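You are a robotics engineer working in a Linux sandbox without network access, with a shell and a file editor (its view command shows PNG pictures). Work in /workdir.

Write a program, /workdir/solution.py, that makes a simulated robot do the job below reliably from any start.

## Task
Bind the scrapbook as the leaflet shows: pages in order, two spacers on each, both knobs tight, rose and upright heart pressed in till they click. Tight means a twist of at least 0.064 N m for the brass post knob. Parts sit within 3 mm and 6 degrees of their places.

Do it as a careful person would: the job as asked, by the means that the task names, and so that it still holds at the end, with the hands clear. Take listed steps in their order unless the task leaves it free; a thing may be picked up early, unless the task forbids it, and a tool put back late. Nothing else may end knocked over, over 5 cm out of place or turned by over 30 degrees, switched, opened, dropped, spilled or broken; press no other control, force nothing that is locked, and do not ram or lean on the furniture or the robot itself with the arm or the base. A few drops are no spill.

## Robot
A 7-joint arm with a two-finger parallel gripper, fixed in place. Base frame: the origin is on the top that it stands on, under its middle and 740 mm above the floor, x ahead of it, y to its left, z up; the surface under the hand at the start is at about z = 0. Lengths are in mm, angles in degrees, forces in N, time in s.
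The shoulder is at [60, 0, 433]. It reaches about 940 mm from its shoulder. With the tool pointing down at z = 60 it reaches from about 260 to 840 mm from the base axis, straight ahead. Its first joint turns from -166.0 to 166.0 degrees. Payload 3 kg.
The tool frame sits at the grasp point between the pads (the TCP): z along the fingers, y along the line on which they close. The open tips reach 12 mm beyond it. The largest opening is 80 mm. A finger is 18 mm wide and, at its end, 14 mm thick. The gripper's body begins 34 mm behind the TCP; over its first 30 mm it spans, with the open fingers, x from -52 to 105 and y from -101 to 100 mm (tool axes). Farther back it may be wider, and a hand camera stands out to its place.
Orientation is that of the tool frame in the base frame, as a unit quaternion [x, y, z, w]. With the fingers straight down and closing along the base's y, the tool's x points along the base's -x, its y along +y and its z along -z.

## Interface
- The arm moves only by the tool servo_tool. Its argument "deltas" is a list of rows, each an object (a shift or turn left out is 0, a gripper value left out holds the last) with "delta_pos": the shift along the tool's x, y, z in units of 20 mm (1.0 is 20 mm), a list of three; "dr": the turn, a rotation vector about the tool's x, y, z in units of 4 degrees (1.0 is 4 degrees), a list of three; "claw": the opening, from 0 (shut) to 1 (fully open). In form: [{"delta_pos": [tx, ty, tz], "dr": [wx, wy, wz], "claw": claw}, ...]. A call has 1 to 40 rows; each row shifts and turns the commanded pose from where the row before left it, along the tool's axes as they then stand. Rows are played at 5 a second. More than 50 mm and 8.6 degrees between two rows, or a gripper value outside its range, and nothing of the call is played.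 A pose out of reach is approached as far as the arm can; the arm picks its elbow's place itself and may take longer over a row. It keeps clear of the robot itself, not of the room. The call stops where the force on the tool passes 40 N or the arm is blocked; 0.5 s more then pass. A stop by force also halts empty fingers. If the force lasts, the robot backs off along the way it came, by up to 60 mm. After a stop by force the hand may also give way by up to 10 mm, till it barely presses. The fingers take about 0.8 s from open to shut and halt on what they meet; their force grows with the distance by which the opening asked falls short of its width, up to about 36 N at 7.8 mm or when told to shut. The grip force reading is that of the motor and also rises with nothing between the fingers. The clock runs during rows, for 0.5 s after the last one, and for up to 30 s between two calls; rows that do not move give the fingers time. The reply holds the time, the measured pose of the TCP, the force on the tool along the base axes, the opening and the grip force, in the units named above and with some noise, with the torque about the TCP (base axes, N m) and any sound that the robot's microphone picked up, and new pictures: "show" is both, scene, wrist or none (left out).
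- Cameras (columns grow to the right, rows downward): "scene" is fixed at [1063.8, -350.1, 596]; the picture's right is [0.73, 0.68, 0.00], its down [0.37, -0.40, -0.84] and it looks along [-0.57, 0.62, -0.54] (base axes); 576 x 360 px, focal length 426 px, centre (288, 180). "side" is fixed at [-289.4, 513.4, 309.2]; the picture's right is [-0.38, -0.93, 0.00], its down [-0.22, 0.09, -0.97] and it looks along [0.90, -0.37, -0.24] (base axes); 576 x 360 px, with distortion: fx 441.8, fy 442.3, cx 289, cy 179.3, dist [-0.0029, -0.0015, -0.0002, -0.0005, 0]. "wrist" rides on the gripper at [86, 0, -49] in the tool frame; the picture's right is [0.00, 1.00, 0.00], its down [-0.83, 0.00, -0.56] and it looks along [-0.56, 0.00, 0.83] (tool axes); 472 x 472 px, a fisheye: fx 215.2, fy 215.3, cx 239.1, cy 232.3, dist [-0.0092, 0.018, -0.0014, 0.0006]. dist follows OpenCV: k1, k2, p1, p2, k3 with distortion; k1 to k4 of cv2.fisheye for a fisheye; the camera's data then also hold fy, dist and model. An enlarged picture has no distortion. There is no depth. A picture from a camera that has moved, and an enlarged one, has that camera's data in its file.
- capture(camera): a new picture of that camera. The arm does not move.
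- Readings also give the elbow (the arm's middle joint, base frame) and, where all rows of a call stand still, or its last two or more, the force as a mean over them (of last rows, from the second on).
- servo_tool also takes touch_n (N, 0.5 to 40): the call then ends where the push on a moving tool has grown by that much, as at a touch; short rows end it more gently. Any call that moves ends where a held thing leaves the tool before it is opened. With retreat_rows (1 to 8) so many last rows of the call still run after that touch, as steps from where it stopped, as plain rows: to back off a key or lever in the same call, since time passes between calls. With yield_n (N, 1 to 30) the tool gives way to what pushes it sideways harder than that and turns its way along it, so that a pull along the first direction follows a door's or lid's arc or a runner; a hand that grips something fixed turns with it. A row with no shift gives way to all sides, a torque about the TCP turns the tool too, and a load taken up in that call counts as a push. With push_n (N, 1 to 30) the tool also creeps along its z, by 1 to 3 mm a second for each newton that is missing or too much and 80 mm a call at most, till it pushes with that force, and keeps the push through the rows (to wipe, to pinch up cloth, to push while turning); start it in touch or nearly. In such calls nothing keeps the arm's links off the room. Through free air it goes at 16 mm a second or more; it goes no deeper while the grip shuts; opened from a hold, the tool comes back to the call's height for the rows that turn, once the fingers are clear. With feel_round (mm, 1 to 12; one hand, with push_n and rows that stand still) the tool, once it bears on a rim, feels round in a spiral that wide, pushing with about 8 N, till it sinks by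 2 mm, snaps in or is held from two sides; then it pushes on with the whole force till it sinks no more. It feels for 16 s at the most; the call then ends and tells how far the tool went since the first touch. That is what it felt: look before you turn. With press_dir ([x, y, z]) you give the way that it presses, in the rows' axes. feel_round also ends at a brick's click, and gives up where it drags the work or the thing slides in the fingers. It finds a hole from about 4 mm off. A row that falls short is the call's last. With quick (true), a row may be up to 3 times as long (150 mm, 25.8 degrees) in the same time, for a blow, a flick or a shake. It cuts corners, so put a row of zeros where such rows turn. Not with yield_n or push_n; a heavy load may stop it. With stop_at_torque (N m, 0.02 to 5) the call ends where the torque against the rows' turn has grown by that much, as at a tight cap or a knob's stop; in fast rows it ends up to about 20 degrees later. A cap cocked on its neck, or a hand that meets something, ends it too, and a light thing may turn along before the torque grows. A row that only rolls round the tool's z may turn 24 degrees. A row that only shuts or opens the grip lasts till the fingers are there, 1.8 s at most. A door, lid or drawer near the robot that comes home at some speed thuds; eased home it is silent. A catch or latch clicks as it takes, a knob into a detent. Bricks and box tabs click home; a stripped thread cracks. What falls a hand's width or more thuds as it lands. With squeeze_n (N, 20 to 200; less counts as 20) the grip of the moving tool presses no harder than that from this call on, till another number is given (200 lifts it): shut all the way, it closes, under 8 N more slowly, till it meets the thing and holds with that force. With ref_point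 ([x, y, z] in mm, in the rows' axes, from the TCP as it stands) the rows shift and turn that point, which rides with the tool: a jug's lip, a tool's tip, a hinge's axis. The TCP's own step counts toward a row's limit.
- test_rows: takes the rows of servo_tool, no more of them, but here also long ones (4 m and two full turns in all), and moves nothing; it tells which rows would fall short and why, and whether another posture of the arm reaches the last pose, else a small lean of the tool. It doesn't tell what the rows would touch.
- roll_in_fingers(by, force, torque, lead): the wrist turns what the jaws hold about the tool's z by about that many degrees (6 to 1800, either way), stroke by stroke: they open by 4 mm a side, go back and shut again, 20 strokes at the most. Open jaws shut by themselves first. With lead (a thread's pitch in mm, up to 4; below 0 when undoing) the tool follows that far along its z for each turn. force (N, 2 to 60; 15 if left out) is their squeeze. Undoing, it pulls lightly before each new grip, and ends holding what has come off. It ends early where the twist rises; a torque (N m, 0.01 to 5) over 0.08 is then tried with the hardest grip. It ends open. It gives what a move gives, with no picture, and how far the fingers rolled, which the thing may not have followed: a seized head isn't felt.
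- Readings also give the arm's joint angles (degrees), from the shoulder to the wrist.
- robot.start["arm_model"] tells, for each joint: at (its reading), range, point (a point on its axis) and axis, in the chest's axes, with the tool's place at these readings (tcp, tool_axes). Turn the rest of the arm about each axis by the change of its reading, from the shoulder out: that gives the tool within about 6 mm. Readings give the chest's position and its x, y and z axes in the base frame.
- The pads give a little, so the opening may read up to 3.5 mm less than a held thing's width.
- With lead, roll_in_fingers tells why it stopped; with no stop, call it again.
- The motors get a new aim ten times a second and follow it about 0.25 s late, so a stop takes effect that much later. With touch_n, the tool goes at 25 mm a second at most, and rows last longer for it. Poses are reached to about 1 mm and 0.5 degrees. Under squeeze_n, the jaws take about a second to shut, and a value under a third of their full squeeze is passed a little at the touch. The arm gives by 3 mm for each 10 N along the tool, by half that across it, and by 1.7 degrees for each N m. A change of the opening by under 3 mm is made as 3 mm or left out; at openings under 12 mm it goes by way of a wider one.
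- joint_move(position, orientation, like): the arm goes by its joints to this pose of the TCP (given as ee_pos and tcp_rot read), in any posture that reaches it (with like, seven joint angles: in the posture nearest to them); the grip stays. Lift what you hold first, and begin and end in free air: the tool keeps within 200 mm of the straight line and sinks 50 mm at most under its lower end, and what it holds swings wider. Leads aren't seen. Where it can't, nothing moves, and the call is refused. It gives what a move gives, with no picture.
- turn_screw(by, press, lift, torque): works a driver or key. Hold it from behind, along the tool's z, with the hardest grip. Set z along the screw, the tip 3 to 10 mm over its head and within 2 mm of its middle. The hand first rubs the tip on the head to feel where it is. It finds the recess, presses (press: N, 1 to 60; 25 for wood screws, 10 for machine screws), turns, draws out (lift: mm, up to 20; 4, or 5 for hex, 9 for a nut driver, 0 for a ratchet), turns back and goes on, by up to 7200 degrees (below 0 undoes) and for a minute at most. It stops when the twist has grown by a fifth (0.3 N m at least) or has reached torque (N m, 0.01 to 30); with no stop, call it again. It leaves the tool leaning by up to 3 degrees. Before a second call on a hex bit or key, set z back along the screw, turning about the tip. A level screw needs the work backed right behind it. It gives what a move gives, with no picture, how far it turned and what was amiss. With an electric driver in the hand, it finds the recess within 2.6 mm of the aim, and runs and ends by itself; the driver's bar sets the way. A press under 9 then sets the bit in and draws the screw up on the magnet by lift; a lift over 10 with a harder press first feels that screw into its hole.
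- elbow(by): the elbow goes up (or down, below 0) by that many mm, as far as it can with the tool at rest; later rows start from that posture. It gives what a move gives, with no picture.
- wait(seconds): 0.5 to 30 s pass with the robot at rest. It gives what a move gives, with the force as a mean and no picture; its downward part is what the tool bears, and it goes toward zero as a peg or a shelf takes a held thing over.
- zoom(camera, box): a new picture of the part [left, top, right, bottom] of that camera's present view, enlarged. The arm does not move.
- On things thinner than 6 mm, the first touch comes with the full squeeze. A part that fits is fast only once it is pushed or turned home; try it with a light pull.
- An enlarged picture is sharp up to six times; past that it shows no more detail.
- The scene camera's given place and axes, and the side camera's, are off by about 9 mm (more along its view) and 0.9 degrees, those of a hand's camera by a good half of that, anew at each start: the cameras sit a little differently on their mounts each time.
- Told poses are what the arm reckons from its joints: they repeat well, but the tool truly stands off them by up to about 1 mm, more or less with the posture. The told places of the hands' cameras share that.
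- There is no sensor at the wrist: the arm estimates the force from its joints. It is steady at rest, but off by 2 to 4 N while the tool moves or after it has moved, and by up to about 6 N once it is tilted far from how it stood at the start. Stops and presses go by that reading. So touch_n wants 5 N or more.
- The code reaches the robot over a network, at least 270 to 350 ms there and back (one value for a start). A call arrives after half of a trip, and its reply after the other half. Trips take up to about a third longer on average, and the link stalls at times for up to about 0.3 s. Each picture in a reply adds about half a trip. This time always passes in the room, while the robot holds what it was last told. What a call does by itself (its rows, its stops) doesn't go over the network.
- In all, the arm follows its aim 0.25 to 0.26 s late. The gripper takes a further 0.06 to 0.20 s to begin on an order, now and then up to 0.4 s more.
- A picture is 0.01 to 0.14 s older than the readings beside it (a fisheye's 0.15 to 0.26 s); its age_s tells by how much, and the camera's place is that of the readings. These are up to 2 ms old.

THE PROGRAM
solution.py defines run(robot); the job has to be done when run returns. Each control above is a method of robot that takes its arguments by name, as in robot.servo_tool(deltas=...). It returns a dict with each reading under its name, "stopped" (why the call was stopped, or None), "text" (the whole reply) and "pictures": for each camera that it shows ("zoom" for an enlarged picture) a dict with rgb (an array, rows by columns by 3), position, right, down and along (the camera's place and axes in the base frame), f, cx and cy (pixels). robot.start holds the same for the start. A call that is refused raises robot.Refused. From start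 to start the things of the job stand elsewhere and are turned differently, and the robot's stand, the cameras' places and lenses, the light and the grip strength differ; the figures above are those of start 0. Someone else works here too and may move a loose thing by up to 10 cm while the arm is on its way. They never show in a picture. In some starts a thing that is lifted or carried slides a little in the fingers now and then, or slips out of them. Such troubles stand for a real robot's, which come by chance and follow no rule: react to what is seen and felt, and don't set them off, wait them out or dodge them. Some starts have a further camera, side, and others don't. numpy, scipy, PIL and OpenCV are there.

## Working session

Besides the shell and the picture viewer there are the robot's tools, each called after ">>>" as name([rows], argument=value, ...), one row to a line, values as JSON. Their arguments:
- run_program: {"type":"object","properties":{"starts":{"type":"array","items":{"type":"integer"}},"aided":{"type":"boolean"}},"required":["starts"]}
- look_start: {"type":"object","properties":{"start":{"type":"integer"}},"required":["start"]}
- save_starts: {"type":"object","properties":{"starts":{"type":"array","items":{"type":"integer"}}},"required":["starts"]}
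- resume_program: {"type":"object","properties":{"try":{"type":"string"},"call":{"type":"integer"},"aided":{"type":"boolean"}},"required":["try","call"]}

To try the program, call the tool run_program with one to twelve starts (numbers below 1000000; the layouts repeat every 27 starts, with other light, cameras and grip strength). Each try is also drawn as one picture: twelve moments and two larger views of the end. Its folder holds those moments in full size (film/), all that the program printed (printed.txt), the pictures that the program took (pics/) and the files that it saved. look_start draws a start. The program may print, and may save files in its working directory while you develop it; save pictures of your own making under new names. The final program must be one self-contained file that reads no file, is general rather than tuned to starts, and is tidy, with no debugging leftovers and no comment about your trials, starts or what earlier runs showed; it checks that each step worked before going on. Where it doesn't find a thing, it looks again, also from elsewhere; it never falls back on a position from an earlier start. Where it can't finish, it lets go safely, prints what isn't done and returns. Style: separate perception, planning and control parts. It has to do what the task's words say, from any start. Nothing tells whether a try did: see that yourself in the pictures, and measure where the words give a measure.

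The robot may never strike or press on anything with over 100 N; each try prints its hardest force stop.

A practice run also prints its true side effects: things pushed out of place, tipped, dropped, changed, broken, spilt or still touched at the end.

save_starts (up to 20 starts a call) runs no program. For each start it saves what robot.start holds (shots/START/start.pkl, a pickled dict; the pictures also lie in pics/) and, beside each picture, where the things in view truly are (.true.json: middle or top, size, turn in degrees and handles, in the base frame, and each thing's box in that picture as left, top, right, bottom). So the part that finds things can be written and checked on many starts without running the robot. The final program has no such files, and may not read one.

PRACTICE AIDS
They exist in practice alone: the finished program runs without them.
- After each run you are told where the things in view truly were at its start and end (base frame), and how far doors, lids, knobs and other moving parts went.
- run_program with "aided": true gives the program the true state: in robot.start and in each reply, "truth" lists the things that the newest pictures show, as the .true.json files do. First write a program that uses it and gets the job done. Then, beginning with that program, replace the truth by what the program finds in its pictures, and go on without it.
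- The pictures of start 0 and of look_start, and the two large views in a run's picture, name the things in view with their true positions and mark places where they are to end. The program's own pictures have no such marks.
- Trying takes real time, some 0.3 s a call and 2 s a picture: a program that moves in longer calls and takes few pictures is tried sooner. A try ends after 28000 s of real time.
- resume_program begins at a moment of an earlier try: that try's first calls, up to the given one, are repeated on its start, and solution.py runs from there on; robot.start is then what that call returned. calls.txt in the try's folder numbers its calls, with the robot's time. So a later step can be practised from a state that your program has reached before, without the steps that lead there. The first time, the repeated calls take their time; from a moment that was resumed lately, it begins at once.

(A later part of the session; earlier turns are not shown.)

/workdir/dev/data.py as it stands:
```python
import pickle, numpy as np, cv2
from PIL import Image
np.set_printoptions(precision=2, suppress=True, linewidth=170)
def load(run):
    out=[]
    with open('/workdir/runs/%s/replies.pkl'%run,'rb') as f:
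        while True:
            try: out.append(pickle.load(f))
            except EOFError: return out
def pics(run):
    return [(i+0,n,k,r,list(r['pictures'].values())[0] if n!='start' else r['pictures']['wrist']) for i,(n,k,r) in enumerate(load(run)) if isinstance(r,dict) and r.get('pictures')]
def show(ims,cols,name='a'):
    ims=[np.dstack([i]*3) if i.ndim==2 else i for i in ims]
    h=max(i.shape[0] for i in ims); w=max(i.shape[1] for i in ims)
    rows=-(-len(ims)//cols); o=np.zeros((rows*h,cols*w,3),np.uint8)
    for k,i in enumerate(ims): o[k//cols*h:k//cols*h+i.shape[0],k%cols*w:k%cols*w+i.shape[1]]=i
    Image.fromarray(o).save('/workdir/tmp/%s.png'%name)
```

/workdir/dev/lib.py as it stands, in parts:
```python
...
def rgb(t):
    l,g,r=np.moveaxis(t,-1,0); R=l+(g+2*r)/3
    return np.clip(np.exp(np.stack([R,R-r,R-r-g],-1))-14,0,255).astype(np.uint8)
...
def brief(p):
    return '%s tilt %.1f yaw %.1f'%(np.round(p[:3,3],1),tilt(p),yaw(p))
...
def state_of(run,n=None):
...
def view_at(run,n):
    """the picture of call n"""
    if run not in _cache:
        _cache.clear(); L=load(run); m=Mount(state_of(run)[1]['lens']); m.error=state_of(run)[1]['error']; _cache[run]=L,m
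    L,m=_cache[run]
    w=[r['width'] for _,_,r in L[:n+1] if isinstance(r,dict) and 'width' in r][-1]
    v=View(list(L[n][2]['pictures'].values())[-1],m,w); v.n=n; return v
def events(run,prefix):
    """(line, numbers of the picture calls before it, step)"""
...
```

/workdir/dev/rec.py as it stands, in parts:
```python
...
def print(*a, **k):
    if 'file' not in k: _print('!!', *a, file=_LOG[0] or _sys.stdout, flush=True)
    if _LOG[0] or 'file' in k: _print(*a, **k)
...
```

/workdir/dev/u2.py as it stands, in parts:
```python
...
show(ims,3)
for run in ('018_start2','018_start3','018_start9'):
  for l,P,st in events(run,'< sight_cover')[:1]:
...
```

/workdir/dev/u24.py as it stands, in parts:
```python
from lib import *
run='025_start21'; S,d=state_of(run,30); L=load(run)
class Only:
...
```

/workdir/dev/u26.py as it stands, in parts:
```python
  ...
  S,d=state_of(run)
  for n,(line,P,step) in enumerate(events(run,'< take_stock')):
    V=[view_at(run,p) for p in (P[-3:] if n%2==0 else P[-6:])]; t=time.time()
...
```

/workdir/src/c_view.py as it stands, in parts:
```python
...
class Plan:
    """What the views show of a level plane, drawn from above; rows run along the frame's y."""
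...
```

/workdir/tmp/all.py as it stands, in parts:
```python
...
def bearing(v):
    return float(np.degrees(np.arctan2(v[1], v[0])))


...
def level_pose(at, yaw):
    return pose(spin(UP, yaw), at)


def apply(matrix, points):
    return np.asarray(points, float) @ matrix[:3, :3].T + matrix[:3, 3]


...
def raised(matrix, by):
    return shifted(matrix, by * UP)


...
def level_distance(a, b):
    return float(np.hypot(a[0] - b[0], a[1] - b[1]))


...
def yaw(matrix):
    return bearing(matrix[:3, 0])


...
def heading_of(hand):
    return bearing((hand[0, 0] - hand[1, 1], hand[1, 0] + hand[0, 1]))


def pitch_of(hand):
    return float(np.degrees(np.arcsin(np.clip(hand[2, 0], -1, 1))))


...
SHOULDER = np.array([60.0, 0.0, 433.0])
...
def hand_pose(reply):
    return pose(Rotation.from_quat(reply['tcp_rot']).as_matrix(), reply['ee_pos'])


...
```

View /workdir/runs/026_start25/film.png

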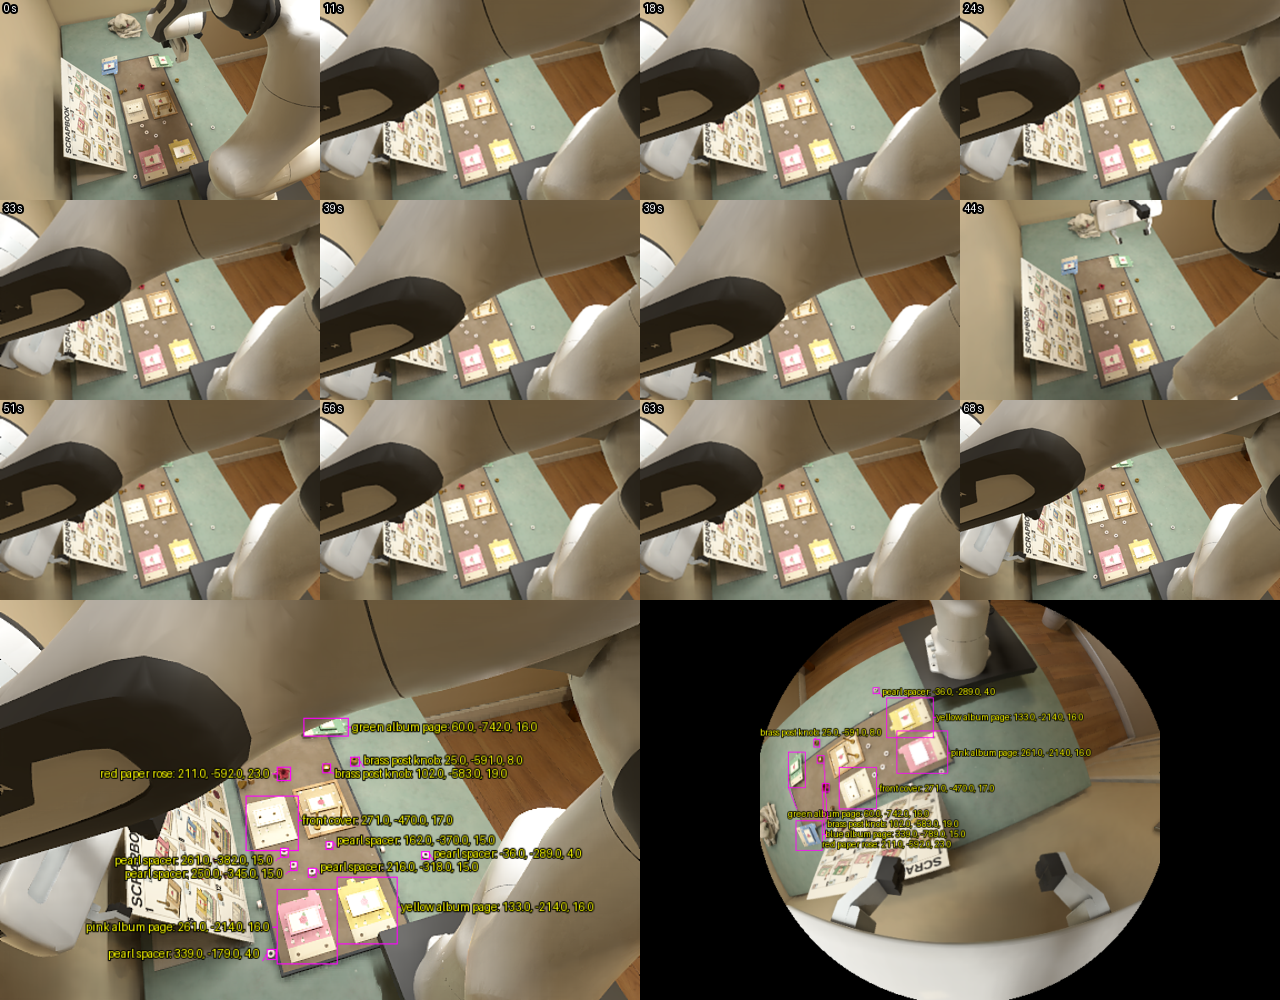

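```bash
cd /workdir; cat src/c_view.py | sed -n 60,153p; cd dev; cat > u27.py <<'EOF'
from lib import *
ims=[]
for run in ('025_start21','025_start20','025_start22','026_start23','024_start35','024_start38','018_start2','018_start3'):
    S,d=state_of(run); line,P,step=events(run,'< take_stock')[0]
    V=[view_at(run,p) for p in [2]+P[-3:]]
    pl=Plan(V,raised(S.book,-11),(-600,900),(100,650),3); im=rgb(pl.tones)[::-1].copy()
    for y in range(300,650,50):
        r=int((650-y)/3); im[r,::4]=(255,0,0); cv2.putText(im,str(y),(0,r),0,.35,(255,255,0))
    cv2.putText(im,run+' '+brief(S.book)+' leaflet y %.0f'%(np.linalg.inv(S.book)@S.leaflet)[1,3],(30,175),0,.4,(255,255,0)); ims.append(im)
show(ims,2)
EOF
python u27.py
```

```text
    def __init__(self, picture, mount, width):
        self.lens, self.mount, self.width = picture, mount, width
        self.hand = camera_pose(picture) @ np.linalg.inv(CAMERA_ON_HAND)
        self.blurred = {0: tones(picture['rgb'])}

    @property
    def camera(self):
        return self.mount.camera(self.hand)

    @property
    def eye(self):
        return self.camera[:3, 3]

    def pixels(self, points):
        return to_pixels(self.lens, self.camera, points)

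    def pixel_size(self, point):
        return np.linalg.norm(point - self.eye) / self.lens['f']

    def rays(self, pixels):
        """Base frame directions through pixels of an enlarged picture."""
        flat = (np.asarray(pixels, float) - [self.lens['cx'], self.lens['cy']]) / self.lens['f']
        return unit(np.concatenate([flat, np.ones_like(flat[..., :1])], -1)) @ self.camera[:3, :3].T

    def red_outline(self):
        """Pixels on the outline of whatever is deep red."""
        red = cv2.GaussianBlur(self.blurred[0][..., 2], (0, 0), 1)
        deepest, usual = np.percentile(red, (98.5, 30))
        mask = np.uint8(red > max(0.6 * deepest + 0.4 * usual, usual + 0.35))
        outlines = cv2.findContours(mask, cv2.RETR_EXTERNAL, cv2.CHAIN_APPROX_SIMPLE)[0]
        return np.vstack([np.zeros((0, 2))] + [one[:, 0] + 0.5 for one in outlines
                                               if cv2.contourArea(one) > 60])

    def sees(self, points):
        size = self.lens['rgb'].shape[1::-1]
        pixels = self.pixels(points)
        inside = ((pixels > 2) & (pixels < np.subtract(size, 2))).all(-1)
        inside &= unit(points - self.eye) @ self.camera[:3, 2] > FIELD_COSINE
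        return inside & ~hidden_by_hand(self.hand, self.width, self.eye, points)

    def tones_at(self, points, blur=0):
        """The tones at a two-dimensional array of points."""
        if blur not in self.blurred:
            self.blurred[blur] = cv2.GaussianBlur(self.blurred[0], (0, 0), blur)
        pixels = (self.pixels(points) - 0.5).astype(np.float32)
        return cv2.remap(self.blurred[blur], pixels[..., 0], pixels[..., 1], cv2.INTER_LINEAR,
                         borderMode=cv2.BORDER_REPLICATE)


class Plan:
    """What the views show of a level plane, drawn from above; rows run along the frame's y."""

    def __init__(self, views, frame, x_range, y_range, step):
        self.frame, self.corner, self.step = frame, np.array([x_range[0], y_range[0]]), step
        xs, ys = np.meshgrid(np.arange(*x_range, step), np.arange(*y_range, step))
        self.points = apply(frame, np.dstack([xs, ys, np.zeros_like(xs)]))
        self.tones = np.zeros(self.points.shape, np.float32)
        weights = np.zeros(xs.shape, np.float32)
        for view in views:
            steep = unit(view.eye - self.points)[..., 2]
            weight = (view.sees(self.points) * np.maximum(steep, 0.05) ** 30).astype(np.float32)
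            self.tones += view.tones_at(self.points) * weight[..., None]
            weights += weight
        self.seen = weights > 0
        self.tones[self.seen] /= weights[self.seen][:, None]
        if self.seen.any():
            self.tones[~self.seen] = np.median(self.tones[self.seen], axis=0)

    def cells(self, points):
        return (apply(np.linalg.inv(self.frame), points)[..., :2] - self.corner) / self.step

    def point(self, column, row):
        return apply(self.frame, [*(self.corner + self.step * np.array([column, row])), 0])

    def around(self, point, radius):
        """Rows and columns of the cells on a circle."""
        cells = np.round(self.cells(point + ring(radius, 0))).astype(int)
        return tuple(np.clip(cells[:, ::-1], 0, np.subtract(self.seen.shape, 1)).T)

    def shadow(self, solids, eye, grow):
        """The cells that convex solids hide from the eye."""
        hidden = np.zeros(self.seen.shape, np.uint8)
        for solid in solids:
            drop = np.maximum(eye[2] - solid[:, 2:], 5)
            cast = eye + (solid - eye) * (eye[2] - self.frame[2, 3]) / drop
            cv2.fillConvexPoly(hidden, cv2.convexHull(np.int32(np.round(self.cells(cast)))), 1)
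        return cv2.dilate(hidden, disc(grow / self.step)) > 0


def disc(radius):
    size = 2 * int(round(radius)) + 1
    return cv2.getStructuringElement(cv2.MORPH_ELLIPSE, (size, size))
```

View /workdir/tmp/a.png

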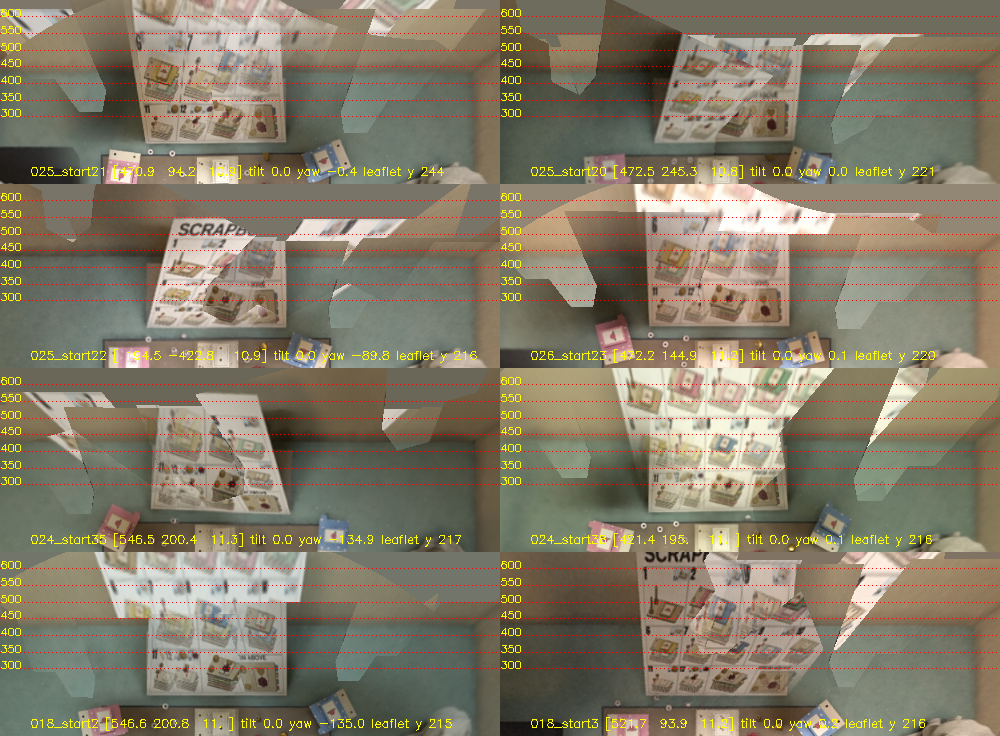

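```bash
cd /workdir/dev; cat data.py | head -30; cat > u28.py <<'EOF'
from lib import *
seen={}
for r in sorted(glob.glob('/workdir/runs/0[12]*_start*')):
    n=int(r.split('start')[1])%27
    if glob.glob(r+'/state_*') and int(os.path.basename(r)[:3])>=14 and n not in seen: seen[n]=os.path.basename(r)
books={25:level_pose((144,-422,11),-90),26:level_pose((522,94,11),0)}
seen[25],seen[26]='026_start25','026_start26'
for n in sorted(seen):
    f=open('/workdir/runs/%s/replies.pkl'%seen[n],'rb'); st=pickle.load(f)[2]
    book=books[n] if n in books else state_of(seen[n])[0].book; inv=np.linalg.inv(book); h=hand_pose(st)
    books[n]=book
    print(n,seen[n],'tcp',np.round(h[:3,3]),'b%.0f r%.0f h%.0f p%.0f'%(bearing(h[:3,3]-SHOULDER),level_distance(h[:3,3],SHOULDER),heading_of(h),pitch_of(h)),'| book',np.round(book[:2,3]),'yaw %.0f b%.0f'%(yaw(book),bearing(book[:3,3]-SHOULDER)),'| tcp in book',np.round(apply(inv,h[:3,3])[:2]),'shoulder in book',np.round(apply(inv,SHOULDER)[:2]),list(st['pictures']))
pickle.dump(books,open('/workdir/tmp/books.pkl','wb'))
EOF
python u28.py
```

```text
import pickle, numpy as np, cv2
from PIL import Image
np.set_printoptions(precision=2, suppress=True, linewidth=170)
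def load(run):
    out=[]
    with open('/workdir/runs/%s/replies.pkl'%run,'rb') as f:
        while True:
            try: out.append(pickle.load(f))
            except EOFError: return out
def pics(run):
    return [(i+0,n,k,r,list(r['pictures'].values())[0] if n!='start' else r['pictures']['wrist']) for i,(n,k,r) in enumerate(load(run)) if isinstance(r,dict) and r.get('pictures')]
def show(ims,cols,name='a'):
    ims=[np.dstack([i]*3) if i.ndim==2 else i for i in ims]
    h=max(i.shape[0] for i in ims); w=max(i.shape[1] for i in ims)
    rows=-(-len(ims)//cols); o=np.zeros((rows*h,cols*w,3),np.uint8)
    for k,i in enumerate(ims): o[k//cols*h:k//cols*h+i.shape[0],k%cols*w:k%cols*w+i.shape[1]]=i
    Image.fromarray(o).save('/workdir/tmp/%s.png'%name)
0 014_start0 tcp [269. 464. 249.] b66 r509 h180 p0 | book [422. 195.] yaw -0 b28 | tcp in book [-152.  269.] shoulder in book [-362. -195.] ['scene', 'wrist', 'side']
1 018_start1 tcp [444. 255. 332.] b34 r461 h180 p0 | book [471. 145.] yaw 0 b19 | tcp in book [-27. 110.] shoulder in book [-411. -145.] ['scene', 'wrist', 'side']
2 018_start2 tcp [269. 397. 327.] b62 r449 h180 p0 | book [547. 201.] yaw -135 b22 | tcp in book [  57. -335.] shoulder in book [ 486. -202.] ['scene', 'wrist', 'side']
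3 018_start3 tcp [459. 157. 319.] b21 r429 h180 p0 | book [522.  94.] yaw 0 b11 | tcp in book [-62.  63.] shoulder in book [-462.  -93.] ['scene', 'wrist', 'side']
4 019_start4 tcp [ 448. -184.  280.] b-25 r430 h180 p0 | book [522. 195.] yaw 0 b23 | tcp in book [ -74. -378.] shoulder in book [-462. -194.] ['scene', 'wrist', 'side']
5 019_start5 tcp [ 120. -486.  344.] b-83 r490 h-180 p0 | book [ 528. -245.] yaw -180 b-28 | tcp in book [408. 240.] shoulder in book [ 468. -246.] ['scene', 'wrist', 'side']
6 014_start6 tcp [353. 314. 260.] b47 r430 h180 p0 | book [303. 436.] yaw 45 b61 | tcp in book [ -51. -121.] shoulder in book [-480. -135.] ['scene', 'wrist', 'side']
7 019_start7 tcp [370. 314. 278.] b45 r441 h180 p0 | book [422. 244.] yaw -0 b34 | tcp in book [-52.  69.] shoulder in book [-362. -244.] ['scene', 'wrist', 'side']
8 019_start8 tcp [508. 235. 307.] b28 r506 h180 p0 | book [547. 201.] yaw -135 b22 | tcp in book [  3. -52.] shoulder in book [ 486. -202.] ['scene', 'wrist', 'side']
9 018_start9 tcp [496. -76. 296.] b-10 r443 h-180 p-0 | book [423. 145.] yaw 0 b22 | tcp in book [  73. -221.] shoulder in book [-363. -144.] ['scene', 'wrist', 'side']
10 020_start10 tcp [263. 444. 280.] b65 r489 h180 p0 | book [522. 195.] yaw -0 b23 | tcp in book [-260.  249.] shoulder in book [-461. -196.] ['scene', 'wrist', 'side']
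11 020_start11 tcp [466. 311. 290.] b37 r511 h180 p0 | book [421. 195.] yaw 0 b28 | tcp in book [ 44. 116.] shoulder in book [-361. -195.] ['scene', 'wrist', 'side']
12 014_start12 tcp [388. 333. 332.] b46 r467 h180 p0 | book [547. 200.] yaw -135 b22 | tcp in book [  19. -207.] shoulder in book [ 486. -203.] ['scene', 'wrist', 'side']
13 014_start13 tcp [154. 418. 337.] b77 r428 h180 p0 | book [423. 245.] yaw 0 b34 | tcp in book [-269.  172.] shoulder in book [-363. -245.] ['scene', 'wrist', 'side']
14 021_start14 tcp [511.  88. 311.] b11 r460 h180 p0 | book [472. 145.] yaw 0 b19 | tcp in book [ 39. -57.] shoulder in book [-413. -144.] ['scene', 'wrist', 'side']
15 021_start15 tcp [338. 347. 278.] b51 r445 h180 p-0 | book [547. 200.] yaw -135 b22 | tcp in book [  43. -252.] shoulder in book [ 485. -203.] ['scene', 'wrist', 'side']
16 021_start16 tcp [359. 327. 292.] b48 r443 h180 p0 | book [548. 200.] yaw -135 b22 | tcp in book [  43. -224.] shoulder in book [ 486. -204.] ['scene', 'wrist', 'side']
17 020_start17 tcp [550. 106. 262.] b12 r501 h180 p0 | book [424. 194.] yaw -0 b28 | tcp in book [126. -88.] shoulder in book [-363. -195.] ['scene', 'wrist', 'side']
18 021_start18 tcp [ 376. -395.  311.] b-51 r506 h180 p0 | book [ 245. -422.] yaw -90 b-66 | tcp in book [-27. 131.] shoulder in book [-422. -185.] ['scene', 'wrist', 'side']
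19 020_start19 tcp [505. 241. 294.] b28 r506 h180 p0 | book [472. 246.] yaw 0 b31 | tcp in book [34. -5.] shoulder in book [-412. -246.] ['scene', 'wrist', 'side']
20 025_start20 tcp [245. 399. 356.] b65 r440 h180 p0 | book [473. 245.] yaw 0 b31 | tcp in book [-227.  154.] shoulder in book [-413. -245.] ['scene', 'wrist', 'side']
21 025_start21 tcp [ 444. -194.  269.] b-27 r430 h180 p0 | book [471.  94.] yaw -0 b13 | tcp in book [ -25. -288.] shoulder in book [-410.  -97.] ['scene', 'wrist', 'side']
22 025_start22 tcp [ 442. -200.  289.] b-28 r431 h-180 p-0 | book [ 194. -423.] yaw -90 b-72 | tcp in book [-222.  249.] shoulder in book [-423. -133.] ['scene', 'wrist', 'side']
23 026_start23 tcp [ 487. -175.  279.] b-22 r462 h180 p0 | book [472. 145.] yaw 0 b19 | tcp in book [  15. -320.] shoulder in book [-412. -144.] ['scene', 'wrist', 'side']
24 026_start24 tcp [ 507. -237.  251.] b-28 r506 h180 p0 | book [471. 145.] yaw 1 b19 | tcp in book [  30. -383.] shoulder in book [-413. -139.] ['scene', 'wrist', 'side']
25 026_start25 tcp [  69. -540.  256.] b-89 r540 h180 p0 | book [ 144. -422.] yaw -90 b-79 | tcp in book [118. -75.] shoulder in book [-422.  -84.] ['scene', 'wrist', 'side']
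26 026_start26 tcp [456. 314. 268.] b38 r505 h180 p0 | book [522.  94.] yaw 0 b12 | tcp in book [-66. 220.] shoulder in book [-462.  -94.] ['scene', 'wrist', 'side']
```

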